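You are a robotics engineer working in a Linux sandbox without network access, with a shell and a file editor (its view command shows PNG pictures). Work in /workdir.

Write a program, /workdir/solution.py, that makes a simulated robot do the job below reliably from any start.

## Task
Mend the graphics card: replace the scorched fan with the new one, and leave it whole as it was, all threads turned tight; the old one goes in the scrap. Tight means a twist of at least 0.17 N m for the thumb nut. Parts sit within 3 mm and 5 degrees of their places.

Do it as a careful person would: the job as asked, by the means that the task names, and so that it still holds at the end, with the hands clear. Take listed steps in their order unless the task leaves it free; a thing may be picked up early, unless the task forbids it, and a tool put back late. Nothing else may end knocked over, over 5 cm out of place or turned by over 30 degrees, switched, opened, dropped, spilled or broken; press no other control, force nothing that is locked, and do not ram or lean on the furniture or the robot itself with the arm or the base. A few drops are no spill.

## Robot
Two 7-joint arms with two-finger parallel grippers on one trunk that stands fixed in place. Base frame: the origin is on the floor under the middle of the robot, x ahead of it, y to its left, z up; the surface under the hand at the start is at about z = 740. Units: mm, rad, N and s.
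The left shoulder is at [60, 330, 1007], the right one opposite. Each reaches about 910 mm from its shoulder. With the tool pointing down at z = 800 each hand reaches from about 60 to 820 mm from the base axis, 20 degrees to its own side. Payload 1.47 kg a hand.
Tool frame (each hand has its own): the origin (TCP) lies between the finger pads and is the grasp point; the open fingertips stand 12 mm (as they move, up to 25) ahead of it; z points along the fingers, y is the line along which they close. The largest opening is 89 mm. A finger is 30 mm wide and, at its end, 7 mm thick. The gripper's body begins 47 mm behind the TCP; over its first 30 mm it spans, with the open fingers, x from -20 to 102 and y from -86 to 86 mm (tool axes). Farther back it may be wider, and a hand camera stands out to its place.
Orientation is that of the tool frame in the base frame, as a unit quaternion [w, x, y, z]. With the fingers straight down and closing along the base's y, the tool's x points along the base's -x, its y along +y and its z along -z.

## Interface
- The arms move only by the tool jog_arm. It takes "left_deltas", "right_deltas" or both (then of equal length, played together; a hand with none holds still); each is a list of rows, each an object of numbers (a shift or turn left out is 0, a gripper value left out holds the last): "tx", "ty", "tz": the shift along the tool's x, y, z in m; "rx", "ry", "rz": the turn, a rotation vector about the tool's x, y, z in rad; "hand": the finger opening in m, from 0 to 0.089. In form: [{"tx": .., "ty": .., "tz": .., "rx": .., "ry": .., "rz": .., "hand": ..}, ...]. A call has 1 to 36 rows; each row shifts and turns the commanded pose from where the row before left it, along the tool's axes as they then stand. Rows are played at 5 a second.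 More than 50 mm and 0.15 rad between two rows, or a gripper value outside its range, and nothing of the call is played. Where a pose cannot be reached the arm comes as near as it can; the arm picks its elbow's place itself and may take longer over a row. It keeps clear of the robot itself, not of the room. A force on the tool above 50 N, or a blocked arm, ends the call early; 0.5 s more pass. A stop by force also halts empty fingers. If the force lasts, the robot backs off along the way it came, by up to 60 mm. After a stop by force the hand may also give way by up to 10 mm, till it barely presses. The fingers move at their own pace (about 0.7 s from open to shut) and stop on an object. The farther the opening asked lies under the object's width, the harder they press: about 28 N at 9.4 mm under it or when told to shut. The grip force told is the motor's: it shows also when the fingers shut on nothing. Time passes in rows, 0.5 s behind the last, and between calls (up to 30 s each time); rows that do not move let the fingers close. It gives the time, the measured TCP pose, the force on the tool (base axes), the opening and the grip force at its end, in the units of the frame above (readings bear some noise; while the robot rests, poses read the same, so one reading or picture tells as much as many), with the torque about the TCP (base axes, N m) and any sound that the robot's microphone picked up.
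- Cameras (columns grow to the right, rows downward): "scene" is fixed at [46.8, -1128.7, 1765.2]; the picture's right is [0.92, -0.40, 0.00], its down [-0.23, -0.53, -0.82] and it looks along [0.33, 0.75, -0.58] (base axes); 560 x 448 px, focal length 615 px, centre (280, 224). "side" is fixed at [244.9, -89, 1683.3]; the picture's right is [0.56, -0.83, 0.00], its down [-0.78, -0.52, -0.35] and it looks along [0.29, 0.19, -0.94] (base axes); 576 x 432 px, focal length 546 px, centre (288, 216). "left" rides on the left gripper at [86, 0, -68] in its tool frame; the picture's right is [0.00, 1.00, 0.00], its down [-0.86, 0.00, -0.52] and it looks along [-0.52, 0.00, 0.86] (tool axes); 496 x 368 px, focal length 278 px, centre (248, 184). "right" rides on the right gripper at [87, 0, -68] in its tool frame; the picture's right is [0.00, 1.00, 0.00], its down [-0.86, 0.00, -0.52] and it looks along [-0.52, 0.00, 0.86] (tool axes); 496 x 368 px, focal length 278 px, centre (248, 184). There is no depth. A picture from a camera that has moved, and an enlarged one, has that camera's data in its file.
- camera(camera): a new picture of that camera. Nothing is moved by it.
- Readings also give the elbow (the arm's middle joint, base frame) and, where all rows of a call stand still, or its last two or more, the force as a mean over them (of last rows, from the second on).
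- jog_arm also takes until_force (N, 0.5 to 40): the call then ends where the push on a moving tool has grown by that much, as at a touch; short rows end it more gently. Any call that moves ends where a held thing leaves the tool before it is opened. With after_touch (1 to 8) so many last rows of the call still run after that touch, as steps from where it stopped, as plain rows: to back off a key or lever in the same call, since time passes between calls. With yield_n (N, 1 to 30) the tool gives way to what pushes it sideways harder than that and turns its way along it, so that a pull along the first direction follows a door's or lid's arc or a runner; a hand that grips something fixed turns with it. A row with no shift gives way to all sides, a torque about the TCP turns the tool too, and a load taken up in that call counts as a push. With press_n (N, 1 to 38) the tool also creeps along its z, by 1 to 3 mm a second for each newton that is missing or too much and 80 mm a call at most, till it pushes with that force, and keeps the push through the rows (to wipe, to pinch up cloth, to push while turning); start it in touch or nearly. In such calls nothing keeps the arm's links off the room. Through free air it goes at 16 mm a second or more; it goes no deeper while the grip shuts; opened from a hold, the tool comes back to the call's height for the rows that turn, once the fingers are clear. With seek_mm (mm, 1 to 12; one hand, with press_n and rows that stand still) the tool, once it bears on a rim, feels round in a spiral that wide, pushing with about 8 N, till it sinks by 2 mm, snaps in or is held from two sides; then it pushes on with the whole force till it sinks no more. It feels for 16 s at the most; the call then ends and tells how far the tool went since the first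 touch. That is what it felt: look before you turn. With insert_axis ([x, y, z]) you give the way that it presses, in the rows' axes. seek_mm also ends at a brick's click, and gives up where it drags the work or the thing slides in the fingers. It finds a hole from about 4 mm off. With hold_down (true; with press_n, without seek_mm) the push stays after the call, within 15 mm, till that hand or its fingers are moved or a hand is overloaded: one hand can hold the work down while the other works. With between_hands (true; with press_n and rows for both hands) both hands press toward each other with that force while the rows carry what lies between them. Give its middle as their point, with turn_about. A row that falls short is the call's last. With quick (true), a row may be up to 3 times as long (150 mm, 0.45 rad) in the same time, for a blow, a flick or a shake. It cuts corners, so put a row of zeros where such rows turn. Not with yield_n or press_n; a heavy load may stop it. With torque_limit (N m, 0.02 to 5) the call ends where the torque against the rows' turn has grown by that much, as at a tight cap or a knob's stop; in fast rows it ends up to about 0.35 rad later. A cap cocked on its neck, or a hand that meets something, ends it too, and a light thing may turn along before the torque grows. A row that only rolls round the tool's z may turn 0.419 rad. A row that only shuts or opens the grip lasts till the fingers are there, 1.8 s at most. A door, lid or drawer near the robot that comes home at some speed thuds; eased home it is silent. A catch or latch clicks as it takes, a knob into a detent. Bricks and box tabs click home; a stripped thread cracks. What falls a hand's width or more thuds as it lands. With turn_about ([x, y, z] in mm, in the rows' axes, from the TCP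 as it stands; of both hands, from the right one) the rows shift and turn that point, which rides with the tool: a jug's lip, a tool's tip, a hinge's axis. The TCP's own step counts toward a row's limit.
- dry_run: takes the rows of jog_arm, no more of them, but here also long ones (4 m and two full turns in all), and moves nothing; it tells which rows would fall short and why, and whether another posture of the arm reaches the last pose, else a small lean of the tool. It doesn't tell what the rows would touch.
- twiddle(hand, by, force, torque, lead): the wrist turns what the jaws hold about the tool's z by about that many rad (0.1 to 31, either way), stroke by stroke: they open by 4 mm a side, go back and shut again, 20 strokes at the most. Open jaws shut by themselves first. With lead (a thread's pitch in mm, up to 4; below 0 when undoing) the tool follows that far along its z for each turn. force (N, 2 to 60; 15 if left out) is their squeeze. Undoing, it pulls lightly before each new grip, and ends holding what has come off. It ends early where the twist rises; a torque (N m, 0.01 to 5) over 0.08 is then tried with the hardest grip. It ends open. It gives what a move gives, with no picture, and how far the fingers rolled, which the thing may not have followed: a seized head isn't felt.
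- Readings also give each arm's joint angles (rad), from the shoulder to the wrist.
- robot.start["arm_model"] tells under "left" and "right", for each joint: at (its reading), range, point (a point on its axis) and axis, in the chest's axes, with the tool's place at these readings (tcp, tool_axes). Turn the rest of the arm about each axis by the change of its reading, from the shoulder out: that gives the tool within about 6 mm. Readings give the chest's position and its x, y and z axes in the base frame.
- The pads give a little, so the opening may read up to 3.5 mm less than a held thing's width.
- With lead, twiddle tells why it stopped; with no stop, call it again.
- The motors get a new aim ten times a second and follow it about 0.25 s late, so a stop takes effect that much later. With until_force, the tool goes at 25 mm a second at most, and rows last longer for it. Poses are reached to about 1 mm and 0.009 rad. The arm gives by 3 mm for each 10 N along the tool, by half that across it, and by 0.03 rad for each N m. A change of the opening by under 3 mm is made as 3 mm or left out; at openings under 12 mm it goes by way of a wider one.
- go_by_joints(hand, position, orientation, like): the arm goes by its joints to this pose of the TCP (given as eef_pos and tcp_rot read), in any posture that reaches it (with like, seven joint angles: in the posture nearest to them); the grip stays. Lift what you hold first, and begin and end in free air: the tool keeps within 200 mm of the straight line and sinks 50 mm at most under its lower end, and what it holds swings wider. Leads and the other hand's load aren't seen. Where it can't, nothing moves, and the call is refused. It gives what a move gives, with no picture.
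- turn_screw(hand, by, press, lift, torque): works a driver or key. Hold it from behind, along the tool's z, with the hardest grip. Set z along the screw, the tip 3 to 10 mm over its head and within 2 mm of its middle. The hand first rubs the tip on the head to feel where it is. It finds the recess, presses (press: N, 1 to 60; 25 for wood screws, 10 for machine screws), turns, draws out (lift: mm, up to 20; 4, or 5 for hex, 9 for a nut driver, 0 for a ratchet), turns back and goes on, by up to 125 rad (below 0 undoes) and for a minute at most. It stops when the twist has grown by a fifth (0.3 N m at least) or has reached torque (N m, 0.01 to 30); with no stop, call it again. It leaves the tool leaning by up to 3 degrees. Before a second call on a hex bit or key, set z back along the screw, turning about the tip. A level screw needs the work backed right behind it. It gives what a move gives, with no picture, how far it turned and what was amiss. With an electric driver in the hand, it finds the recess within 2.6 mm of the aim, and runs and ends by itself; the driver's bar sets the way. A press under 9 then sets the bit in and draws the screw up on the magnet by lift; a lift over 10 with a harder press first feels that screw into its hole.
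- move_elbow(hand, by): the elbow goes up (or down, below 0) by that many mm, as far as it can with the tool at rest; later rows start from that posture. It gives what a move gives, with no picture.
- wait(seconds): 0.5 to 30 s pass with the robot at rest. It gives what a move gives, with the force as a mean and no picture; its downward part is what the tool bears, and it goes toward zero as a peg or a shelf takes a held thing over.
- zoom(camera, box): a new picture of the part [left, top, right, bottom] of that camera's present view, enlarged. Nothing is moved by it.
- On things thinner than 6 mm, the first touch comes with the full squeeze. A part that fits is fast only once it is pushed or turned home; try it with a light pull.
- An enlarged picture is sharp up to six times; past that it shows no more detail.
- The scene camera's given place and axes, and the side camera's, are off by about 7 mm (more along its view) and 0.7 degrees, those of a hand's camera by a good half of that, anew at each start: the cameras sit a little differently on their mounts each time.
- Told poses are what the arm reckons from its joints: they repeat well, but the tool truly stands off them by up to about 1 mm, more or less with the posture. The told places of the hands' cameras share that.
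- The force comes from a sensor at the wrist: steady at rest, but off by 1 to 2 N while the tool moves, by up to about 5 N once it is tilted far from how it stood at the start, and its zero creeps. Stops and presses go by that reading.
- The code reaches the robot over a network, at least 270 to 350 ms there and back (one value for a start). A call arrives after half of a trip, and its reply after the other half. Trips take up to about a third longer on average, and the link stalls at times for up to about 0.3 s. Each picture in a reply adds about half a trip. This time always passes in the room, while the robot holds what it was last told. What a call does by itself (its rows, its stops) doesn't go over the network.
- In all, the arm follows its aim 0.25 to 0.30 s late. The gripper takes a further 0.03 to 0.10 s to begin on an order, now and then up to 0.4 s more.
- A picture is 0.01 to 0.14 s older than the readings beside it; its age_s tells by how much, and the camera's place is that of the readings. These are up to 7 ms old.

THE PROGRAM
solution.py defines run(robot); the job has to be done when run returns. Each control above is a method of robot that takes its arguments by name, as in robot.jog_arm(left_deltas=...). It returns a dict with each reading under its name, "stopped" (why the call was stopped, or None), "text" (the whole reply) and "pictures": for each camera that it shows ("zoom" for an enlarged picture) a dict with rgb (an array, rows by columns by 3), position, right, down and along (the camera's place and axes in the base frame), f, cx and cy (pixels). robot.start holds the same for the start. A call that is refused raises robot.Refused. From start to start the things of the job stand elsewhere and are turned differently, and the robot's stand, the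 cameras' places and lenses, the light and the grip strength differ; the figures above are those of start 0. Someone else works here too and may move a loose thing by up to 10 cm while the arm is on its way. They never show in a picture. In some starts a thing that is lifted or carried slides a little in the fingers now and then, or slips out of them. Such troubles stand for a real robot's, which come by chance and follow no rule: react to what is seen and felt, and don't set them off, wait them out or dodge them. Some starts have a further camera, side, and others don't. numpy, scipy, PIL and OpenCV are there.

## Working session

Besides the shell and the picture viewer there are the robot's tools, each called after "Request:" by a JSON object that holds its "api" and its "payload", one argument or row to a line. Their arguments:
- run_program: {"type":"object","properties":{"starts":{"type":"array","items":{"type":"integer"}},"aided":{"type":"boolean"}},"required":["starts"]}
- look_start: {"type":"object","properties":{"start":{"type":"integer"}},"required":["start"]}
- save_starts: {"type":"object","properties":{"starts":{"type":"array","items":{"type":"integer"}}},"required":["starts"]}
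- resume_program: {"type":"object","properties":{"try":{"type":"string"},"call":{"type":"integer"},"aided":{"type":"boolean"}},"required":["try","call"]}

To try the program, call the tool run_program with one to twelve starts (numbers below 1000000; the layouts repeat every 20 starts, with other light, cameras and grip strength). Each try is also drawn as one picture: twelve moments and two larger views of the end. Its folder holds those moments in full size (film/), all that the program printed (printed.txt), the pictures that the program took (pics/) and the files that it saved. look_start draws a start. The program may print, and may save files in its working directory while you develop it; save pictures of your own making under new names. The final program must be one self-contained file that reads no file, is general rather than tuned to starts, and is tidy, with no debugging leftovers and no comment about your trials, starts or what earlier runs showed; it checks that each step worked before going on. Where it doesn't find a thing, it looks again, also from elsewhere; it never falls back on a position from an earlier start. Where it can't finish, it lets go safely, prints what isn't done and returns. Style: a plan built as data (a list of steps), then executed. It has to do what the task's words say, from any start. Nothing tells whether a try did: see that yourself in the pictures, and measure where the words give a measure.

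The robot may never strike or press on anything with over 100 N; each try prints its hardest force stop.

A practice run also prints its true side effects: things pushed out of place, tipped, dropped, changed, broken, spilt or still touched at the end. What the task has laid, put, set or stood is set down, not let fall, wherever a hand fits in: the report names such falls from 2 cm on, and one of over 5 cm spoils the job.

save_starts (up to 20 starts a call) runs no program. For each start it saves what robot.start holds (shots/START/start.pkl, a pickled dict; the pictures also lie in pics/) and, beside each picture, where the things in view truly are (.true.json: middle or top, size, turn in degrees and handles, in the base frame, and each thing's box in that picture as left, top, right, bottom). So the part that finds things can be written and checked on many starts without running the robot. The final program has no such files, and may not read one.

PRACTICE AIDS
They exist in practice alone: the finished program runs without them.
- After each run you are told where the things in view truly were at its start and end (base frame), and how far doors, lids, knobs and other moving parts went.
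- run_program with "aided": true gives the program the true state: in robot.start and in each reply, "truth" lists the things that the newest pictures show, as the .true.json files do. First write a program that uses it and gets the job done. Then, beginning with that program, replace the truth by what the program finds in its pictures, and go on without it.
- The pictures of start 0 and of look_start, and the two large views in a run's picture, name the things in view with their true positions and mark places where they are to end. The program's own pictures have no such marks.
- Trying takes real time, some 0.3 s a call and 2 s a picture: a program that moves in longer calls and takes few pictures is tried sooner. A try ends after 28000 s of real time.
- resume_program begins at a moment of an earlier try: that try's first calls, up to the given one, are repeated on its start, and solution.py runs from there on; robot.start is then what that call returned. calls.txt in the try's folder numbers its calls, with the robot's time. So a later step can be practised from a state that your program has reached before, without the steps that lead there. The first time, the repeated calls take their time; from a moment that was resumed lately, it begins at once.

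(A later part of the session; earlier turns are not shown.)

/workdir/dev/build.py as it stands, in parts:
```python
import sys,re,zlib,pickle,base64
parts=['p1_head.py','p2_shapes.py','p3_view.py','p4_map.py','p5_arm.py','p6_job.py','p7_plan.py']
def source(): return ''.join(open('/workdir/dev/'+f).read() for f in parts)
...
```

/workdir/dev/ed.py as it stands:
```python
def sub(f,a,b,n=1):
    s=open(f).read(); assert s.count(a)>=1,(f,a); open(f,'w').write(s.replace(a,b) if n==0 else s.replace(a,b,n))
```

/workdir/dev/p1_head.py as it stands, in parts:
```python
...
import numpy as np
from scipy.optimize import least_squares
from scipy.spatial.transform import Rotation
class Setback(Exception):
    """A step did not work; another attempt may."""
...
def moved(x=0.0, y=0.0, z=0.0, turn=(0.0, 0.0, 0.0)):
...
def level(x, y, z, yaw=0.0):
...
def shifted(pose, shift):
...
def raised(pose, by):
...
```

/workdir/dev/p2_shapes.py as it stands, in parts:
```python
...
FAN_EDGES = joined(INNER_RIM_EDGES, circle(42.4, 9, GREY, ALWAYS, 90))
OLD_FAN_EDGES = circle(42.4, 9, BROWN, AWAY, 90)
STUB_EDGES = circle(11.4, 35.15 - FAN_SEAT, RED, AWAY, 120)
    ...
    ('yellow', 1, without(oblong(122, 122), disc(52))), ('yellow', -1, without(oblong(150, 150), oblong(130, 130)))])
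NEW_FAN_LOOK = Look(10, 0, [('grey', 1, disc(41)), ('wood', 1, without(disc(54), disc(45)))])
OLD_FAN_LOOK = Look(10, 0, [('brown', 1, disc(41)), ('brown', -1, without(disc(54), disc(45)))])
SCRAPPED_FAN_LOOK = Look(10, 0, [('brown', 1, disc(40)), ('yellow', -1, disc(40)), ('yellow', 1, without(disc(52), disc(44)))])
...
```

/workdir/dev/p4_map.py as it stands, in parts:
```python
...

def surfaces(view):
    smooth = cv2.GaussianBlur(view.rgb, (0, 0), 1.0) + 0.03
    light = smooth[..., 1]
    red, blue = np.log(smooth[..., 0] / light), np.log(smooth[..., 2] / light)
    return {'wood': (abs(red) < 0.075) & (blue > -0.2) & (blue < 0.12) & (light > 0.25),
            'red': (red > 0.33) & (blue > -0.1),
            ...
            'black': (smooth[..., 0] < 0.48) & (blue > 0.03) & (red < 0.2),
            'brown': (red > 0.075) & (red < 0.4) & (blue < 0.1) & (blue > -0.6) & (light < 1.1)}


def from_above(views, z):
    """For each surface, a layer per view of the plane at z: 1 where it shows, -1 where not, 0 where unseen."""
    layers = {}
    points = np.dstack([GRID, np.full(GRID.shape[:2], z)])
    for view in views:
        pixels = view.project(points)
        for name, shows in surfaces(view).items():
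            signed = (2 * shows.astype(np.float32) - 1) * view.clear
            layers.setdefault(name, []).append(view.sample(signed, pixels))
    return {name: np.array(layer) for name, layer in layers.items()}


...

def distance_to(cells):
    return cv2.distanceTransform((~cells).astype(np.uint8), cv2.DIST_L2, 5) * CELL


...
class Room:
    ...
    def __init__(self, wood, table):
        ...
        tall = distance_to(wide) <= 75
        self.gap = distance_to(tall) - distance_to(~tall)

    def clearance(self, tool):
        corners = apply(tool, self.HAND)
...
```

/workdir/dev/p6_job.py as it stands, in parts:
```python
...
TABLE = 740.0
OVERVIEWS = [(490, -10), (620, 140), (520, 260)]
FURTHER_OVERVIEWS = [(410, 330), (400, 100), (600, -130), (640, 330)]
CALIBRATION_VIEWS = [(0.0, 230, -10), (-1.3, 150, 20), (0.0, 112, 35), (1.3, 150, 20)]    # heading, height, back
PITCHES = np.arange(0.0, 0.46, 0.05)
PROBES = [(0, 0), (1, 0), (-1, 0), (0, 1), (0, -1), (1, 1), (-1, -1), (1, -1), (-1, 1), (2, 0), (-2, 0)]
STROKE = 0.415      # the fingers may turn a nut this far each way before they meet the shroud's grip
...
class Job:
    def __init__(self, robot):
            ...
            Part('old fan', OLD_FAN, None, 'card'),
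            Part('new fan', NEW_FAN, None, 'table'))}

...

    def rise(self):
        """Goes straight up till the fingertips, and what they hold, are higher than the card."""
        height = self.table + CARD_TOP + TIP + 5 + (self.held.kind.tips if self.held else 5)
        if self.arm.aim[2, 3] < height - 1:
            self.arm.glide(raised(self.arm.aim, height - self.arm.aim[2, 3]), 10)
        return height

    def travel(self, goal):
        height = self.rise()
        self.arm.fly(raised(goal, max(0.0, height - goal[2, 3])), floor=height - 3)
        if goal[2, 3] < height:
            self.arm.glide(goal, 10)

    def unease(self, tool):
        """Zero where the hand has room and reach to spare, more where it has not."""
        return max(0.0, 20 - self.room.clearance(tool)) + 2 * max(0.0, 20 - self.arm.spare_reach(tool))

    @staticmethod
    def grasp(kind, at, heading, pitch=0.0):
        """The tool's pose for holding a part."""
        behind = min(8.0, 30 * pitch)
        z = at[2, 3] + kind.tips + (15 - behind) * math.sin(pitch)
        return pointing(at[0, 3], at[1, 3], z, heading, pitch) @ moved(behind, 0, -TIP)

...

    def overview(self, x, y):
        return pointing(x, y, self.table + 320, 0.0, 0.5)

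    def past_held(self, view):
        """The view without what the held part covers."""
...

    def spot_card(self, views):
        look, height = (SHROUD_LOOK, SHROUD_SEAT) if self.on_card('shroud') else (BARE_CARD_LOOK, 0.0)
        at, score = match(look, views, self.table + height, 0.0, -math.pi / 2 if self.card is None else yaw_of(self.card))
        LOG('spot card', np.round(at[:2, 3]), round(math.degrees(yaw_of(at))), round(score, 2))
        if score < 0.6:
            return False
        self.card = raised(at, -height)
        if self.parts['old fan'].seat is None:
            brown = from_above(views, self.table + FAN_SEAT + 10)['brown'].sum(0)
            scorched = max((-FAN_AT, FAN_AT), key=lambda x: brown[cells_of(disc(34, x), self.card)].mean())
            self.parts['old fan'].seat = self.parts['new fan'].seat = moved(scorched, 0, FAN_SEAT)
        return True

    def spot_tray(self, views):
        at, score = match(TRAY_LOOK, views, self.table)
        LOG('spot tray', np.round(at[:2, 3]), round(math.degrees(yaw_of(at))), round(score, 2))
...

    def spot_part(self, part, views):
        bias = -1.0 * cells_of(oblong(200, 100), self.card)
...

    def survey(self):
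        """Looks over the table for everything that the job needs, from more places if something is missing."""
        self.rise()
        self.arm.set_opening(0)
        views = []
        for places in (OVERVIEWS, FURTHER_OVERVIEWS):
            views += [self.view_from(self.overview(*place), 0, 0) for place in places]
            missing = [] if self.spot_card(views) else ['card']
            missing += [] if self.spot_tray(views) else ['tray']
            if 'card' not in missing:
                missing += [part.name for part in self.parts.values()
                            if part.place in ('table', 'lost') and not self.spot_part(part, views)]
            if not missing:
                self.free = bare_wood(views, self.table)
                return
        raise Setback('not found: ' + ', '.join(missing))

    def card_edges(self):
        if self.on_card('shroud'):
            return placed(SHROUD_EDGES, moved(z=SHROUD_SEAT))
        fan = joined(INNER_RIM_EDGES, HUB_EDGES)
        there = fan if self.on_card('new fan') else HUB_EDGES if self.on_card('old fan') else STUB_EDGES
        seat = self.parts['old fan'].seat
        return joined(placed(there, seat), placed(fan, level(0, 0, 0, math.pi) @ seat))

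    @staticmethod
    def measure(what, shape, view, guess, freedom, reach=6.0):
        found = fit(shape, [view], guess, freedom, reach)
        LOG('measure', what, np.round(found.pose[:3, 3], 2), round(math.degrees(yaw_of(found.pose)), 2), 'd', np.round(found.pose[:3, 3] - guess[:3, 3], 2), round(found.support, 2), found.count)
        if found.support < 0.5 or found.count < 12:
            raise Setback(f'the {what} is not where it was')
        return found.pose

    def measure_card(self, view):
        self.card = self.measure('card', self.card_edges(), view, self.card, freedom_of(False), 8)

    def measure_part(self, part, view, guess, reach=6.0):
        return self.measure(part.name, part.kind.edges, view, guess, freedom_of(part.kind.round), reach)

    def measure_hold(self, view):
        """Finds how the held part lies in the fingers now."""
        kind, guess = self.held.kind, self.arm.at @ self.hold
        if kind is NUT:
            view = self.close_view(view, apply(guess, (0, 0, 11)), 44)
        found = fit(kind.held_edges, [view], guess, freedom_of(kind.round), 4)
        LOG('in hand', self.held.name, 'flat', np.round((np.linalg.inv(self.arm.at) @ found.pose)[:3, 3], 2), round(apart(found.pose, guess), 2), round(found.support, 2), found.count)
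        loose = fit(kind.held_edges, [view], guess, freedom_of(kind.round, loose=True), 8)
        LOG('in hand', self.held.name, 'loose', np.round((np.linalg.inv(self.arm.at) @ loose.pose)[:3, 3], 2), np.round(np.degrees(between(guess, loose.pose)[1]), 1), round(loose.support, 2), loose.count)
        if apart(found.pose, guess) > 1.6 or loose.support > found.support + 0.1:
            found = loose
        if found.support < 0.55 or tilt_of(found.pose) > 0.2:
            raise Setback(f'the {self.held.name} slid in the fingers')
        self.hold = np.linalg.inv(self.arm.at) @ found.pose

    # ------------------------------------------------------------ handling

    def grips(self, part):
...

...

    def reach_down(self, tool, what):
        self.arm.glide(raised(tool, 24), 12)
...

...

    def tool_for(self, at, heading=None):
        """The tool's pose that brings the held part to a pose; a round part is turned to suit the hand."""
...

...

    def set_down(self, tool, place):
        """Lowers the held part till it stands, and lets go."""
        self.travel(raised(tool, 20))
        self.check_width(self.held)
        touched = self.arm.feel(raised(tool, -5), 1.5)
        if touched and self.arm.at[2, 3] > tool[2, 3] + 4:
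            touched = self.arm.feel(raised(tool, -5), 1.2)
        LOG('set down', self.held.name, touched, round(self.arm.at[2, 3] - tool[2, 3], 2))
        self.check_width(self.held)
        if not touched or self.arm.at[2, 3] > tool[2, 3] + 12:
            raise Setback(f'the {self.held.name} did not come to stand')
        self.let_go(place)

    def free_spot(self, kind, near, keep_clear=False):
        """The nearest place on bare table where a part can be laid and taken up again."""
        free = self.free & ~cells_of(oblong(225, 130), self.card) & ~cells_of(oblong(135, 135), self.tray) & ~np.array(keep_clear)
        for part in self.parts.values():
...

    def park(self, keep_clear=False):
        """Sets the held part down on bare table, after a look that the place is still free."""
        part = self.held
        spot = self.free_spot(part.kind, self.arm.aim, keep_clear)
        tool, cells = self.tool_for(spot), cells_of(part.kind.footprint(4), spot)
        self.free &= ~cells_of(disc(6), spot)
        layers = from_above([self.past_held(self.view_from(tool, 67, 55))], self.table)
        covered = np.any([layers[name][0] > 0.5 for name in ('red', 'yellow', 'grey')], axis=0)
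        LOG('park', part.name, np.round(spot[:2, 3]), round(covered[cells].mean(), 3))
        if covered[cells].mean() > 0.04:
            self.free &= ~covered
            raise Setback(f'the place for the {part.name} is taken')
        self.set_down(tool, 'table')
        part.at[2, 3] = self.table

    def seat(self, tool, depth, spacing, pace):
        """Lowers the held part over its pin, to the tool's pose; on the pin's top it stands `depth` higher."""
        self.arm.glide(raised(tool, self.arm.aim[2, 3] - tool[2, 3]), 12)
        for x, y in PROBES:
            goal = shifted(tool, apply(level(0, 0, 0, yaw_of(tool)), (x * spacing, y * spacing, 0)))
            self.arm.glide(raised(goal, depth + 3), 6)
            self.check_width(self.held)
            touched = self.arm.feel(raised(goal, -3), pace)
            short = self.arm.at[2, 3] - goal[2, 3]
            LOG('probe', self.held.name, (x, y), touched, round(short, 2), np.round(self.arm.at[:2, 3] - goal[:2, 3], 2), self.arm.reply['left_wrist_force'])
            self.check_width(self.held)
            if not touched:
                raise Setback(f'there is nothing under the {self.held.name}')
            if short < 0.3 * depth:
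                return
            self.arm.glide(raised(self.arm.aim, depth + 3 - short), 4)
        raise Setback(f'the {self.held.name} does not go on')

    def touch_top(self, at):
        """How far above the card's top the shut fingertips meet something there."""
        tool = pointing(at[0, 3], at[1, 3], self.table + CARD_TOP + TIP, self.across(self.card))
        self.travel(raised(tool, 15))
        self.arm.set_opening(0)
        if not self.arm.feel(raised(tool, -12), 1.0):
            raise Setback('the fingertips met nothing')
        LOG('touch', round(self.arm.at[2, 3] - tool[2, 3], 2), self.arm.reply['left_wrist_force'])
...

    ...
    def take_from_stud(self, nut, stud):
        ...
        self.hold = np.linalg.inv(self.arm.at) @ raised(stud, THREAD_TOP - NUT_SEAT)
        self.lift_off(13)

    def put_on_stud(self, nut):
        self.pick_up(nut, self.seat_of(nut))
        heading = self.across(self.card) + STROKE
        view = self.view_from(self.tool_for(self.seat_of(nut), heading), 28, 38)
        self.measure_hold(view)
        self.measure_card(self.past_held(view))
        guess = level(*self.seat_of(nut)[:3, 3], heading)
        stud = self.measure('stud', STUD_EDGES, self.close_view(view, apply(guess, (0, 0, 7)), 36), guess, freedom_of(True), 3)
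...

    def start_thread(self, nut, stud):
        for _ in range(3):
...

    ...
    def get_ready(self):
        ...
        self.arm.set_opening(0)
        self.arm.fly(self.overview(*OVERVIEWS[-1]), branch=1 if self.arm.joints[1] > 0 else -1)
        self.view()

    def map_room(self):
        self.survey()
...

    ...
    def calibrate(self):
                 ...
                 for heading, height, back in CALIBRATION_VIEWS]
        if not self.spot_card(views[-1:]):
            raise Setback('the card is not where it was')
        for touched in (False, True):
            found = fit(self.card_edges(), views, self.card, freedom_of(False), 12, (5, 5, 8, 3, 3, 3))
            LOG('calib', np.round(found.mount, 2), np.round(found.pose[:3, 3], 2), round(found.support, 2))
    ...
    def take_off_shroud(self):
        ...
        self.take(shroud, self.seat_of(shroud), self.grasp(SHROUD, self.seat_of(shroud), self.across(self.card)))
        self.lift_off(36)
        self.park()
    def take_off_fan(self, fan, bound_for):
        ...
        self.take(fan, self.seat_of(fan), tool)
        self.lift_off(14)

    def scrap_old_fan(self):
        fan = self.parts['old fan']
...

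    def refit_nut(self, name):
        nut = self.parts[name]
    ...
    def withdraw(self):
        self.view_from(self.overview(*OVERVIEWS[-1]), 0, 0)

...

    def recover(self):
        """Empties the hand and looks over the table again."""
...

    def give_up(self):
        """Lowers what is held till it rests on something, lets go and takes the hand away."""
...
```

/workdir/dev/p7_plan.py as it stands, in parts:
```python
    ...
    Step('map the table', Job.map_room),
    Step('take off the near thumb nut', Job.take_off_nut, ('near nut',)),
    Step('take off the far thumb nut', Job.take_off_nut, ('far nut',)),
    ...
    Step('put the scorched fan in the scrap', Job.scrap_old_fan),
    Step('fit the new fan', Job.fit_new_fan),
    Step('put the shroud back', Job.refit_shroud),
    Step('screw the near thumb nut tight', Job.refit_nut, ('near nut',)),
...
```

```bash
cd /workdir/dev; python3 - <<'E'
from ed import sub
sub('p1_head.py','from scipy.optimize import least_squares','from scipy.optimize import differential_evolution, least_squares')
sub('p2_shapes.py',"('wood', 1, without(disc(54), disc(45)))])\nOLD","('grey', -1, without(disc(54), disc(45)))])\nOLD")
sub('p4_map.py','''def from_above(views, z):
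    """For each surface, a layer per view of the plane at z: 1 where it shows, -1 where not, 0 where unseen."""
    layers = {}
    points = np.dstack([GRID, np.full(GRID.shape[:2], z)])
    for view in views:
        pixels = view.project(points)
        for name, shows in surfaces(view).items():
            signed = (2 * shows.astype(np.float32) - 1) * view.clear
            layers.setdefault(name, []).append(view.sample(signed, pixels))
''','''def from_above(views, z):
    """For each surface, a layer per view of the plane at z."""
    layers = {}
    points = np.dstack([GRID, np.full(GRID.shape[:2], z)])
    for view in views:
        pixels = view.project(points)
        for name, shows in surfaces(view).items():
            layers.setdefault(name, []).append(view.sample(shows, pixels))
''')
sub('p4_map.py','''def surfaces(view):
''','''def surfaces(view):
    """For each surface, a picture that is 1 where it shows, -1 where it does not and 0 where the view is barred."""
''')
sub('p4_map.py',"    return {'wood': (abs(red)","    shows = {'wood': (abs(red)")
s=open('p4_map.py').read()
for k in ('red','yellow','grey','black','brown'):
    s=s.replace("\n            '%s': ("%k,"\n             '%s': ("%k)
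s=s.replace("& (light < 1.1)}\n","& (light < 1.1)}\n    return {name: (2 * where.astype(np.float32) - 1) * view.clear for name, where in shows.items()}\n")
s=s.replace('''def distance_to(cells):''','''def match_in_space(look, views, guess, table):
    """The likeliest pose near guess of a part that may lie on other things, and its score from -1 to 1."""
    points, pictures = [], []
    for name, sign, region in look.regions:
        inside = CELL * (np.argwhere(stencil(region, 0.0, 75)) - 75)
        chosen = inside[np.random.default_rng(0).choice(len(inside), 120)]
        points.append(np.c_[chosen, np.zeros(120)] @ upright(guess)[:3, :3].T)
        pictures.append([sign * cv2.GaussianBlur(surfaces(view)[name], (0, 0), 2.0) for view in views])

    def mismatch(values):
        turns = Rotation.from_rotvec(values[3:].T).as_matrix().transpose(0, 2, 1)
        return -np.mean([view.sample(picture, view.project(spots @ turns + values[:3].T[:, None])).mean(1)
                         for spots, shown in zip(points, pictures) for view, picture in zip(views, shown)], axis=0)

    x, y, twist = *guess[:2, 3], 0.4 if look.symmetry else 0.001
    bounds = [(x - 25, x + 25), (y - 25, y + 25), (table + look.height - 5, table + look.height + CARD_TOP),
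              (-0.6, 0.6), (-0.6, 0.6), (-twist, twist)]
    best = differential_evolution(mismatch, bounds, popsize=25, maxiter=70, tol=0.002, seed=0, polish=False,
                                  vectorized=True, updating='deferred')
    return moved(*best.x[:3], turn=best.x[3:]) @ level(0, 0, -look.height, yaw_of(guess)), -best.fun


def distance_to(cells):''')
s=s.replace('''        self.gap = distance_to(tall) - distance_to(~tall)
''','''        self.gap = distance_to(tall) - distance_to(~tall)
        self.off_table = (self.gap < 6) | (GRID[..., 0] < self.front) | (GRID[..., 1] > self.wall)
''')
open('p4_map.py','w').write(s)

s=open('p6_job.py').read()
def cut(a,b,new):
    global s
    i=s.index(a); j=s.index(b,i); s=s[:i]+new+s[j:]
cut("OVERVIEWS = [(490","CALIBRATION_VIEWS",'''HOME, INWARD = (520, 260), (480, -60)
OVERVIEWS = [HOME, (620, 140), (490, -10)]
FURTHER_OVERVIEWS = [(600, -130), (400, 100), (410, 330), (640, 330)]
CLOSE_LOOKS = [(-100, 55), (-25, 0), (-100, -55)]
''')
s=s.replace("""PROBES = [(0, 0), (1, 0), (-1, 0), (0, 1), (0, -1), (1, 1), (-1, -1), (1, -1), (-1, 1), (2, 0), (-2, 0)]""",
"""PROBES = [(0, 0), (1, 0), (-1, 0), (0, 1), (0, -1), (1, 1), (-1, -1), (1, -1), (-1, 1), (2, 0), (-2, 0), (0, 2), (0, -2)]""")
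s=s.replace("Part('new fan', NEW_FAN, None, 'table')","Part('new fan', NEW_FAN, None, 'lost')")
cut("    def rise(self):","    def unease(",'''    def rise(self):
        """Goes straight up till the fingertips, and what they hold, are higher than the card."""
        below = TIP + 5
        if self.held:
            underside = apply(self.arm.aim @ self.hold, self.held.kind.edges.points * (1, 1, 0))
            below = max(TIP, self.arm.aim[2, 3] - underside[:, 2].min())
        height = self.table + CARD_TOP + 5 + below
        if self.arm.aim[2, 3] < height - 1:
            self.arm.glide(raised(self.arm.aim, height - self.arm.aim[2, 3]), 10)
        return height

    def travel(self, goal):
        """Goes up, across and down; a nut, which would roll if it fell, is carried slowly."""
        height = self.rise()
        above = raised(goal, max(0.0, height - goal[2, 3]))
        if self.held and self.held.kind is NUT:
            self.arm.glide(above, 14)
        else:
            self.arm.fly(above, floor=height - 3)
        if goal[2, 3] < height - 1:
            self.arm.glide(goal, 10)

''')
cut("    @staticmethod\n    def grasp(","    @staticmethod\n    def across(",'''    def eased(self, tool):
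        """The first pose on the way to the table's middle at which the hand has room and reach."""
        way = np.array([*(np.mean(OVERVIEWS, axis=0) - tool[:2, 3]), 0.0])
        return min((shifted(tool, share * way) for share in np.arange(0, 1, 0.04)), key=self.unease)

    @staticmethod
    def grasp(kind, at, heading, pitch=0.0):
        """The tool's pose for holding a part."""
        behind = min(8.0, 30 * pitch)
        z = kind.tips + (15 - behind) * math.sin(pitch)
        return at @ pointing(0, 0, z, heading - yaw_of(at), pitch) @ moved(behind, 0, -TIP)

''')
cut("    def overview(self","    def past_held(",'''    def overview(self, x, y, height=320):
        return pointing(x, y, self.table + height, 0.0, 0.5)

    def views_from(self, tools):
        self.rise()
        if self.arm.width > 1:
            self.arm.set_opening(0)
        return [self.view_from(tool, 0, 0) for tool in tools]

''')
cut("    def spot_card(","    def spot_tray(",'''    def spot_card(self, views):
        look, height = (SHROUD_LOOK, SHROUD_SEAT) if self.on_card('shroud') else (BARE_CARD_LOOK, 0.0)
        yaw = -math.pi / 2 if self.card is None else yaw_of(self.card)
        at, score = match(look, views, self.table + height, 0.0, yaw)
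        LOG('spot card', np.round(at[:2, 3]), round(math.degrees(yaw_of(at))), round(score, 2))
        if score < 0.55:
            return False
        self.card = raised(at, -height)
        if self.parts['old fan'].seat is None:
            brown = from_above(views, self.table + FAN_SEAT + 10)['brown'].sum(0)
            scorched = max((-FAN_AT, FAN_AT), key=lambda x: brown[cells_of(disc(34, x), self.card)].mean())
            self.parts['old fan'].seat = self.parts['new fan'].seat = moved(scorched, 0, FAN_SEAT)
        return True

''')
cut("    def spot_part(","    def card_edges(",'''    def survey(self):
        """Looks over the table for the card, the tray and bare wood; from more places if one is missing."""
        views = []
        for places in (OVERVIEWS, FURTHER_OVERVIEWS):
            views += self.views_from([self.overview(*place) for place in places])
            if self.spot_card(views) and self.spot_tray(views):
                self.free = bare_wood(views, self.table)
                return
        raise Setback('the card or the tray is nowhere to be seen')

    def look_alikes(self, part):
        """The cells of the table where a likeness of a part is not that part."""
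        cells = self.room.off_table.copy()
        for other in self.parts.values():
            if other is not part and other.kind is part.kind and other.place != 'lost':
                cells |= cells_of(disc(16), other.at if other.place == 'table' else self.seat_of(other))
        if part.kind is NUT and self.parts['shroud'].place in ('card', 'table'):
            cells |= cells_of(oblong(16, 44), self.card if self.on_card('shroud') else self.parts['shroud'].at)
        if part.kind is NEW_FAN:
            cells |= cells_of(disc(14, -part.seat[0, 3]), self.card)
        return cells

    def inspect(self, part, near):
        """Looks closely from three sides how a part lies near a place; gives its pose, if it is there."""
        kind = part.kind
        views = self.views_from([self.eased(self.overview(*(near[:2, 3] + offset), 150)) for offset in CLOSE_LOOKS])
        bias = -2.0 * self.look_alikes(part) - np.linalg.norm(GRID - near[:2, 3], axis=2) / 500
        guess = max((match(kind.look, views, self.table + z, bias, yaw_of(near)) for z in (0, 16, 32, 48)),
                    key=lambda found: found[1])[0]
        at, score = match_in_space(kind.look, views, guess, self.table)
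        on_table = level(*at[:2, 3], self.table, yaw_of(at))
        flat = fit(kind.close_edges, views, on_table, kind.freedom(FLAT), 6)
        askew = best_fit(kind.close_edges, views, [at, upright(at)], kind.freedom(LOOSE), 6)
        LOG('inspect', part.name, np.round(guess[:3, 3]), np.round(at[:3, 3], 1), round(math.degrees(tilt_of(at)), 1), round(score, 2), 'flat', round(flat.support, 2), flat.count, 'askew', np.round(askew.pose[:3, 3], 1), round(math.degrees(tilt_of(askew.pose)), 1), round(askew.support, 2), askew.count)
        found = flat if flat.count > 0.9 * askew.count else askew
        return found.pose if score > 0.45 and found.support > 0.3 else None

    def find(self, part):
        """Looks for a part where it was last, then wherever the table shows something like it."""
        at = None if part.at is None else self.inspect(part, part.at)
        views, ruled_out = [], self.look_alikes(part)
        for places in (OVERVIEWS, FURTHER_OVERVIEWS, [], []):
            if at is None:
                views += self.views_from([self.overview(*place) for place in places])
                yaw = 0.0 if part.at is None else yaw_of(part.at)
                near = match(part.kind.look, views, self.table, -2.0 * ruled_out, yaw)[0]
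                ruled_out |= cells_of(disc(30), near)
                at = self.inspect(part, near)
        if at is None:
            raise Setback(f'the {part.name} is nowhere to be seen')
        return at

''')
cut("    def measure_card(","    # ------------------------------------------------------------ handling",'''    def measure_card(self, view):
        guesses = [self.card @ moved(x) for x in (0, -7, 7)]
        self.card = self.measure('card', self.card_edges(), view, guesses, FLAT, 6)

    def measure_part(self, part, view, guess, reach):
        return self.measure(part.name, part.kind.edges, view, [guess], part.kind.freedom(FLAT), reach)

    def measure_hold(self, view):
        """Finds how the held part lies in the fingers now."""
        kind, guess = self.held.kind, self.arm.at @ self.hold
        if kind is NUT:
            view = self.close_view(view, apply(guess, (0, 0, 9)), 50)
        found = best_fit(kind.close_edges, [view], [raised(guess, z) for z in (0, -4, -8, 3)], kind.freedom(LEVEL), 4)
        LOG('in hand', self.held.name, 'level', np.round((np.linalg.inv(self.arm.at) @ found.pose)[:3, 3], 2), np.round(found.pose[:3, 3] - guess[:3, 3], 2), round(found.support, 2), found.count)
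        if kind is not NUT:
            tilted = fit(kind.close_edges, [view], found.pose, kind.freedom(LOOSE), 4)
            LOG('in hand', self.held.name, 'loose', np.round((np.linalg.inv(self.arm.at) @ tilted.pose)[:3, 3], 2), np.round(np.degrees(between(guess, tilted.pose)[1]), 1), round(tilted.support, 2), tilted.count)
            found = tilted if tilted.count > 1.08 * found.count else found
        if found.support < 0.5 or tilt_of(found.pose) > 0.2:
            raise Setback(f'the {self.held.name} slid in the fingers')
        self.hold = np.linalg.inv(self.arm.at) @ found.pose

''')
s=s.replace('''    def measure(what, shape, view, guess, freedom, reach=6.0):
        found = fit(shape, [view], guess, freedom, reach)
''','''    def measure(what, shape, view, guesses, freedom, reach):
        found = best_fit(shape, [view], guesses, freedom, reach)
''').replace("np.round(found.pose[:3, 3] - guess[:3, 3], 2), round(found.support, 2), found.count)\n        if found.support < 0.5 or","np.round(found.pose[:3, 3] - guesses[0][:3, 3], 2), round(found.support, 2), found.count)\n        if found.support < 0.5 or")
cut("    def reach_down(","    def tool_for(",'''    def reach_down(self, tool, what, way=(0.0, 0.0, 1.0)):
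        """Brings the open fingers to a pose, from that way."""
        self.arm.glide(shifted(tool, 24 * np.array(way)), 12)
        if self.arm.feel(tool, 4, 4) and np.linalg.norm(self.arm.at[:3, 3] - tool[:3, 3]) > 2.5:
            raise Setback(f'the fingers met something on the way to the {what}')

    def take(self, part, at, tool):
        """Closes the fingers on a part, and notes how it lies in them."""
        self.reach_down(tool, part.name, at[:3, 2])
        self.arm.set_opening(0)
        self.check_width(part)
        self.held, self.hold, part.place = part, np.linalg.inv(self.arm.at) @ at, 'hand'
        LOG('hold', part.name, np.round(self.hold[:3, 3], 2), self.arm.width)

    def pick_up(self, part, bound_for):
        """Takes a part from the table, with a lean of the hand that also suits the place it is bound for."""
        pitch = self.best_pitch(part.kind, part.at, bound_for)
        heading = self.best_heading(part.kind, part.at, pitch)[0]
        self.rise()
        self.arm.set_opening(part.kind.opening)
        view = self.view_from(self.grasp(part.kind, part.at, heading, pitch), 70, 30)
        part.place = 'lost'
        part.at = self.measure_part(part, view, part.at, 10)
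        heading = heading if part.kind.round else self.across(part.at)
        self.take(part, part.at, self.grasp(part.kind, part.at, heading, pitch))

    def lift_off(self, by, else_left):
        """Draws the held part straight up; if it is caught, it is put back and left."""
        start = self.arm.aim
        caught = self.arm.feel(raised(start, by), 2.5, 6)
        self.check_width(self.held)
        if caught:
            self.arm.feel(start, 2.5)
            raise Setback(f'the {self.let_go(else_left).name} does not come off')

''')
cut("    def set_down(","    def free_spot(",'''    def set_down(self, tool, place):
        """Carries the held part over a pose, lowers it till it stands, and lets go."""
        self.travel(raised(tool, self.rise() - tool[2, 3]))
        self.arm.feel(raised(tool, 15), 5, 4)
        self.check_width(self.held)
        touched = self.arm.feel(raised(tool, -5), 1.5)
        if touched and self.arm.at[2, 3] > tool[2, 3] + 4:
            touched = self.arm.feel(raised(tool, -5), 1.2)
        LOG('set down', self.held.name, np.round(tool[:2, 3]), touched, round(self.arm.at[2, 3] - tool[2, 3], 2))
        self.check_width(self.held)
        if not touched or self.arm.at[2, 3] > tool[2, 3] + 12:
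            self.free &= ~cells_of(disc(50), tool)
            raise Setback(f'the {self.held.name} did not come to stand')
        self.let_go(place)

''')
cut("    def park(","    def touch_top(",'''    def park(self, keep_clear=False):
        """Sets the held part down on bare table."""
        part = self.held
        self.set_down(self.tool_for(self.free_spot(part.kind, self.arm.aim, keep_clear)), 'table')
        part.at[2, 3] = self.table

    def aim_at_seat(self, part):
        """Looks at the held part and at its place on the card; gives the tool's pose that joins them."""
        fitting = part.kind.fitting
        tool = self.tool_for(self.seat_of(part), self.across(self.card) + STROKE if part.kind is NUT else None)
        view = self.view_from(tool, fitting.up, fitting.back)
        self.measure_hold(view)
        self.measure_card(self.past_held(view))
        seat = self.seat_of(part)
        if fitting.pin:
            seat = level(*seat[:3, 3], yaw_of(tool))
            close = self.close_view(view, apply(seat, (0, 0, 7)), 40)
            seat = self.measure(f'pin for the {part.name}', fitting.pin, close, [seat], part.kind.freedom(FLAT), 3)
        return self.tool_for(raised(seat, fitting.rest), yaw_of(tool))

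    def probe(self, part, tool, offsets):
        """Lowers the held part at each of these offsets in turn; tells whether it went over its pin."""
        fitting = part.kind.fitting
        hover = fitting.depth + 3
        self.arm.glide(raised(tool, self.arm.aim[2, 3] - tool[2, 3]), 12)
        for x, y in offsets:
            goal = shifted(tool, fitting.spacing * apply(level(0, 0, 0, yaw_of(tool)), (x, y, 0)))
            self.arm.glide(raised(goal, hover), 6)
            self.check_width(part)
            touched = self.arm.feel(raised(goal, -3), fitting.pace)
            short = self.arm.at[2, 3] - goal[2, 3]
            LOG('probe', part.name, (x, y), touched, round(short, 2), np.round(self.arm.at[:2, 3] - goal[:2, 3], 2), self.arm.reply['left_wrist_force'])
            self.check_width(part)
            if not touched:
                raise Setback(f'there is nothing under the {part.name}')
            if short < 0.3 * fitting.depth:
                return True
            hover = max(hover, short + 3)
            self.arm.glide(raised(self.arm.aim, hover - short), 4)
        return False

    def put_on_card(self, part):
        self.pick_up(part, self.seat_of(part))
        if not any(self.probe(part, self.aim_at_seat(part), PROBES[:count]) for count in (1, 5, len(PROBES))):
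            raise Setback(f'the {part.name} does not go on')
        self.let_go('card')

    def lies_in_seat(self, part):
        """Looks whether the new fan or the shroud lies flat in its place on the card."""
        pitch = self.best_pitch(part.kind, self.seat_of(part))
        part.place = 'card'
        view = self.view_from(self.grasp(part.kind, self.seat_of(part), self.across(self.card), pitch), 60, 25)
        try:
            self.measure_card(view)
            shape = SHROUD_EDGES if part.kind is SHROUD else BARE_FAN_EDGES
            at = self.measure(part.name, shape, view, [self.seat_of(part)], part.kind.freedom(LOOSE), 4)
        except Setback:
            return False
        LOG('seat', part.name, np.round(between(self.seat_of(part), at)[0], 2), round(math.degrees(tilt_of(at)), 2))
        return np.linalg.norm(between(self.seat_of(part), at)[0]) < 2.5 and tilt_of(at) < 0.06

''')
s=s.replace('''        fan = joined(INNER_RIM_EDGES, HUB_EDGES)
        there = fan if''','''        there = BARE_FAN_EDGES if''').replace("placed(fan, level(0, 0, 0, math.pi) @ seat)","placed(BARE_FAN_EDGES, level(0, 0, 0, math.pi) @ seat)")
sub('p2_shapes.py',"OLD_FAN_EDGES =","BARE_FAN_EDGES = joined(INNER_RIM_EDGES, HUB_EDGES)\nOLD_FAN_EDGES =")
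s=s.replace("self.lift_off(13)","self.lift_off(13, 'card')").replace("self.lift_off(36)","self.lift_off(36, 'card')").replace("self.lift_off(14)","self.lift_off(14, 'card')")
cut("    def put_on_stud(","    def start_thread(",'''    def put_on_stud(self, nut):
        self.put_on_card(nut)
        stud = level(*nut.at[:2, 3], self.table + NUT_SEAT)
        self.arm.glide(self.round_nut(stud, TIGHTEN), 4)
        return stud

''')
cut("        self.arm.fly(self.overview(*OVERVIEWS[-1]), branch","    def map_room(",'''        # The shoulder changes its posture with the hand well inward, where the elbow stays clear of the wall.
        self.arm.fly(self.overview(*INWARD), branch=1 if self.arm.joints[1] > 0 else -1)
        self.arm.fly(self.overview(*INWARD))

''')
s=s.replace("if not self.spot_card(views[-1:]):","if not self.spot_card(views):").replace("self.card, freedom_of(False), 12,","self.card, FLAT, 12,")
s=s.replace('''        self.rise()
        self.arm.set_opening(0)
        views = [self.view_from(pointing(*self.card[:3, 3], heading - 0.3), height, back)
                 for heading, height, back in CALIBRATION_VIEWS]
''','''        views = self.views_from([pointing(*self.card[:2, 3], self.table + height, heading) @ moved(-back)
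                                 for heading, height, back in CALIBRATION_VIEWS])
''').replace("[(0.0, 230, -10), (-1.3, 150, 20), (0.0, 112, 35), (1.3, 150, 20)]","[(-0.3, 230, -10), (-1.6, 150, 20), (-0.3, 112, 35), (1.0, 150, 20)]")
cut("    def scrap_old_fan(","    def refit_nut(",'''    def look_into_tray(self):
        """Tells whether the scorched fan lies in the tray."""
        views = self.views_from([self.eased(self.overview(*(self.tray[:2, 3] - (70, 0)), 170))])
        if not self.spot_tray(views):
            raise Setback('the tray is not where it was')
        at, score = match(SCRAPPED_FAN_LOOK, views, self.table + TRAY_FLOOR)
        LOG('fan in tray', np.round(between(self.tray, at)[0]), round(score, 2))
        return score > 0.5 and abs(between(self.tray, at)[0][:2]).max() < 20

    def scrap_old_fan(self):
        fan = self.parts['old fan']
        if fan.place != 'tray':
            self.look_into_tray()
            (self.take_off_fan if fan.place == 'card' else self.pick_up)(fan, self.tray)
            self.set_down(self.tool_for(raised(self.tray, TRAY_FLOOR)), 'tray')
        if not self.look_into_tray():
            fan.place = 'lost'
            raise Setback('the scorched fan does not lie in the tray')

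    def fit_part(self, name):
        part = self.parts[name]
        if part.place != 'card':
            self.put_on_card(part)
        if not self.lies_in_seat(part):
            part.place = 'lost'
            raise Setback(f'the {name} does not lie in its place')

''')
s=s.replace("self.view_from(self.overview(*OVERVIEWS[-1]), 0, 0)","self.travel(self.overview(*HOME))")
cut("    def recover(self):","    def give_up(",'''    def set_right(self, part):
        """Finds a lost part; unless it lies in its place or flat on the table, it is taken up and laid there."""
        at = part.at = self.find(part)
        if tilt_of(at) < 0.05 and at[2, 3] < self.table + 2:
            part.place = 'table'
            return
        if part.kind is OLD_FAN and tilt_of(at) < 0.08 and abs(between(self.tray, at)[0]).max() < 20:
            part.place = 'tray'
            return
        if part.kind in (NEW_FAN, SHROUD) and np.linalg.norm(between(self.seat_of(part), at)[0]) < 8:
            if self.lies_in_seat(part):
                return
            part.place = 'lost'
        over_card = abs(between(self.card, at)[0][:2] / (115, 65)).max() < 1
        heading = self.across(self.card) if part.kind is NUT and over_card else self.best_heading(part.kind, at)[0]
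        tool = self.grasp(part.kind, at, heading)
        self.arm.set_opening(part.kind.opening + 6)
        self.travel(shifted(tool, 45 * at[:3, 2]))
        self.take(part, at, tool)
        self.lift_off(30, 'lost')
        self.park()

    def find_lost_parts(self):
        for part in self.parts.values():
            if part.place == 'lost' and self.room:
                self.set_right(part)

    def recover(self):
        """Empties the hand, sets right what fell or was moved, and looks over the table again."""
        self.empty_hand()
        self.find_lost_parts()
        self.survey()

''')
s=s.replace("if part.kind in (NEW_FAN, SHROUD) and","if part.name in ('new fan', 'shroud') and")
open('p6_job.py','w').write(s)
sub('p7_plan.py',"    Step('take off the near thumb nut'","    Step('find the new fan', Job.find_lost_parts),\n    Step('take off the near thumb nut'")
sub('p7_plan.py',"Job.fit_new_fan)","Job.fit_part, ('new fan',))")
sub('p7_plan.py',"Job.refit_shroud)","Job.fit_part, ('shroud',))")
E
grep -n "freedom_of\|held_edges\|spot_part\|check_seat" p?_*.py; python3 build.py; python3 -m pyflakes ../solution.py 2>&1 | head
```

```text
built 1432 lines
python3.13: No module named pyflakes
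```

```bash
cd /workdir/dev && wc -l p*.py && cat p1_head.py p2_shapes.py
```

```text
   74 p1_head.py
  125 p2_shapes.py
  140 p3_view.py
  118 p4_map.py
  135 p5_arm.py
  717 p6_job.py
   50 p7_plan.py
 1359 total
"""Mends the graphics card: the scorched fan goes in the scrap, the new one takes its place.

The left arm does the work and sees with its hand camera. Lengths are in mm, angles in rad,
and poses are 4 x 4 matrices in the base frame. A part's origin is the middle of its underside.
"""
import math
from collections import namedtuple

import cv2
import numpy as np
from scipy.optimize import differential_evolution, least_squares
from scipy.spatial.transform import Rotation


class Setback(Exception):
    """A step did not work; another attempt may."""


# ---------------------------------------------------------------- poses

def moved(x=0.0, y=0.0, z=0.0, turn=(0.0, 0.0, 0.0)):
    pose = np.eye(4)
    pose[:3, :3] = Rotation.from_rotvec(turn).as_matrix()
    pose[:3, 3] = x, y, z
    return pose


def level(x, y, z, yaw=0.0):
    return moved(x, y, z, (0.0, 0.0, yaw))


def shifted(pose, shift):
    return moved(*shift) @ pose


def raised(pose, by):
    return shifted(pose, (0.0, 0.0, by))


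def apply(pose, points):
    return np.asarray(points, float) @ pose[:3, :3].T + pose[:3, 3]


def between(a, b):
    """The shift and the rotation vector from pose a to pose b, in a's axes."""
    step = np.linalg.inv(a) @ b
    return step[:3, 3], Rotation.from_matrix(step[:3, :3]).as_rotvec()


def apart(a, b):
    return float(np.linalg.norm(a[:2, 3] - b[:2, 3]))


def yaw_of(pose):
    return math.atan2(pose[1, 0], pose[0, 0])


def tilt_of(pose):
    return math.acos(min(1.0, abs(pose[2, 2])))


def upright(pose):
    return level(*pose[:3, 3], yaw_of(pose))


def wrapped(angle, period=math.tau):
    return (angle + period / 2) % period - period / 2


def pointing(x, y, z, heading=0.0, pitch=0.0):
    """A tool pose with the fingers down and the camera toward heading; pitch tips the fingers that way."""
    return level(x, y, z, heading) @ moved(turn=(math.pi, 0.0, 0.0)) @ moved(turn=(0.0, pitch, 0.0))


# ---------------------------------------------------------------- what the parts look like

# Weights on a picture whose colours are scaled so that bare wood is neutral.
RED = np.array([0.9, -1.3, 0.4])
PALE = np.array([0.0, 0.2, 0.6])
GREY = np.array([-0.8, 0.0, 0.9])
DARK = np.array([-0.8, -0.2, 0.0])
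BLACK = np.array([-1.5, -1.5, -1.0])
YELLOW = np.array([0.4, 0.4, -1.0])
STEEL = np.array([-0.5, 1.3, 0.0])
BROWN = np.array([2.0, -2.5, 0.0])

# An edge point is seen where its face is turned AWAY from the camera, TOWARD it, or ALWAYS.
AWAY, TOWARD, ALWAYS = 1, -1, 0
Edges = namedtuple('Edges', 'points normals colours sides')


def edges(points, normals, colour, side):
    """Edge points with outward normals; the colour is stronger inside than outside."""
    return Edges(points, normals, np.tile(colour, (len(points), 1)), np.full(len(points), side))


def joined(*shapes):
    return Edges(*(np.concatenate(column) for column in zip(*shapes)))


def placed(shape, pose):
    return shape._replace(points=apply(pose, shape.points), normals=shape.normals @ pose[:3, :3].T)


def circle(radius, z, colour, side, count=60, hole=False):
    angles = np.arange(count) * math.tau / count
    out = np.c_[np.cos(angles), np.sin(angles), np.zeros(count)]
    return edges(radius * out + (0.0, 0.0, z), -out if hole else out, colour, side)


def opposite_lines(length, offset, z, colour, side, yaw=0.0):
    along = np.arange(-length / 2, length / 2 + 1, 5.0)
    points = np.c_[along, np.full(len(along), offset), np.full(len(along), z)]
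    line = edges(points, np.tile([0.0, 1.0, 0.0], (len(along), 1)), colour, side)
    return joined(placed(line, level(0, 0, 0, yaw)), placed(line, level(0, 0, 0, yaw + math.pi)))


def upright_sides(radius, low, high, colour):
    """The outline of an upright rod, as it is seen from along x."""
    line = edges(np.array([(0.0, radius, z) for z in np.linspace(low, high, 20)]),
                 np.tile([0.0, 1.0, 0.0], (20, 1)), colour, ALWAYS)
    return joined(line, placed(line, level(0, 0, 0, math.pi)))


def disc(radius, middle=0.0):
    return lambda u, v: np.hypot(u - middle, v) < radius


def oblong(length, width):
    return lambda u, v: (abs(u) < length / 2) & (abs(v) < width / 2)


def without(region, *others):
    return lambda u, v: region(u, v) & ~np.any([other(u, v) for other in others], axis=0)


FAN_AT, STUD_AT = 47.0, 42.0        # from the card's middle, along it and across it
FAN_SEAT, SHROUD_SEAT, NUT_SEAT, THREAD_TOP = 28.0, 26.0, 46.0, 50.6
CARD_TOP, TRAY_FLOOR = 62.0, 4.0

SHROUD_EDGES = joined(opposite_lines(195, 51.8, 19.45, RED, AWAY),
                      opposite_lines(95, 102.8, 19.45, RED, AWAY, math.pi / 2),
                      *(placed(circle(36.85, 19.45, RED, AWAY, hole=True), moved(x)) for x in (-FAN_AT, FAN_AT)))
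NUT_EDGES = circle(12.05, 16, DARK, AWAY)
CLOSE_NUT_EDGES = joined(circle(12.15, 16, DARK, AWAY), circle(2.9, 16, BLACK, ALWAYS, 40),
                         circle(12.2, 5.5, DARK, TOWARD, 120))
HUB_EDGES = circle(16.4, 20, PALE, ALWAYS)
INNER_RIM_EDGES = circle(39.9, 9, PALE, ALWAYS, 120, hole=True)
FAN_EDGES = joined(INNER_RIM_EDGES, circle(42.4, 9, GREY, ALWAYS, 90))
BARE_FAN_EDGES = joined(INNER_RIM_EDGES, HUB_EDGES)
OLD_FAN_EDGES = circle(42.4, 9, BROWN, AWAY, 90)
STUB_EDGES = circle(11.4, 35.15 - FAN_SEAT, RED, AWAY, 120)
STUD_EDGES = joined(upright_sides(2.6, 5, 11, STEEL), circle(2.6, 12, STEEL, AWAY, 90))

# Seen from above, each region (surface, 1 or -1, outline) does or does not show that surface.
Look = namedtuple('Look', 'height symmetry regions')
SHROUD_LOOK = Look(20, math.pi, [
    ('red', 1, without(oblong(200, 98), disc(40, -FAN_AT), disc(40, FAN_AT), oblong(28, 110))),
    ('red', -1, disc(30, -FAN_AT)), ('red', -1, disc(30, FAN_AT)),
    ('red', -1, without(oblong(246, 144), oblong(222, 120)))])
BARE_CARD_LOOK = Look(26, math.pi, [
    ('wood', -1, oblong(194, 92)), ('grey', 1, oblong(194, 92)),
    ('wood', 1, without(oblong(250, 150), oblong(216, 116)))])
TRAY_LOOK = Look(16, math.pi / 2, [
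    ('yellow', 1, without(oblong(122, 122), disc(52))), ('yellow', -1, without(oblong(150, 150), oblong(130, 130)))])
NEW_FAN_LOOK = Look(10, 0, [('grey', 1, disc(41)), ('grey', -1, without(disc(54), disc(45)))])
OLD_FAN_LOOK = Look(10, 0, [('brown', 1, disc(41)), ('brown', -1, without(disc(54), disc(45)))])
SCRAPPED_FAN_LOOK = Look(10, 0, [('brown', 1, disc(40)), ('yellow', -1, disc(40)), ('yellow', 1, without(disc(52), disc(44)))])
NUT_LOOK = Look(14, 0, [('black', 1, disc(11)), ('black', -1, without(disc(24), disc(17)))])


# How a part goes on the card: it is looked at from `up` and `back` of its place, where `pin` shows. It comes
# to `rest` so far above its seat, or stands `depth` higher on the pin's top; tries lie `spacing` apart.
Fitting = namedtuple('Fitting', 'up back pin rest depth spacing pace')


class Kind(namedtuple('Kind', 'look edges close_edges size tips opening width fitting')):
    """size: the table it takes up; tips: how far above its underside it is held; width: what the grip then reads."""

    @property
    def round(self):
        return self.size[0] == self.size[1]

    def footprint(self, margin=0.0):
        length, width = np.array(self.size) + 2 * margin
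        return disc(length / 2) if self.round else oblong(length, width)

    def freedom(self, freedom):
        return freedom * (1, 1, 1, 1, 1, not self.round)


NUT = Kind(NUT_LOOK, NUT_EDGES, CLOSE_NUT_EDGES, (50, 50), 4.0, 32, (20, 25.5),
           Fitting(28, 38, STUD_EDGES, THREAD_TOP - NUT_SEAT, 8.3, 0.8, 0.6))
SHROUD = Kind(SHROUD_LOOK, SHROUD_EDGES, SHROUD_EDGES, (208, 106), 22.5, 32, (9.5, 15),
              Fitting(50, 50, None, 0.0, 16.5, 1.4, 1.0))
NEW_FAN = Kind(NEW_FAN_LOOK, FAN_EDGES, joined(FAN_EDGES, HUB_EDGES), (88, 88), 11.7, 44, (29.5, 35.5),
               Fitting(42, 48, STUB_EDGES, 0.0, 9.0, 0.9, 0.8))
OLD_FAN = Kind(OLD_FAN_LOOK, OLD_FAN_EDGES, joined(OLD_FAN_EDGES, HUB_EDGES), (88, 88), 11.7, 44, (29.5, 35.5), None)
```

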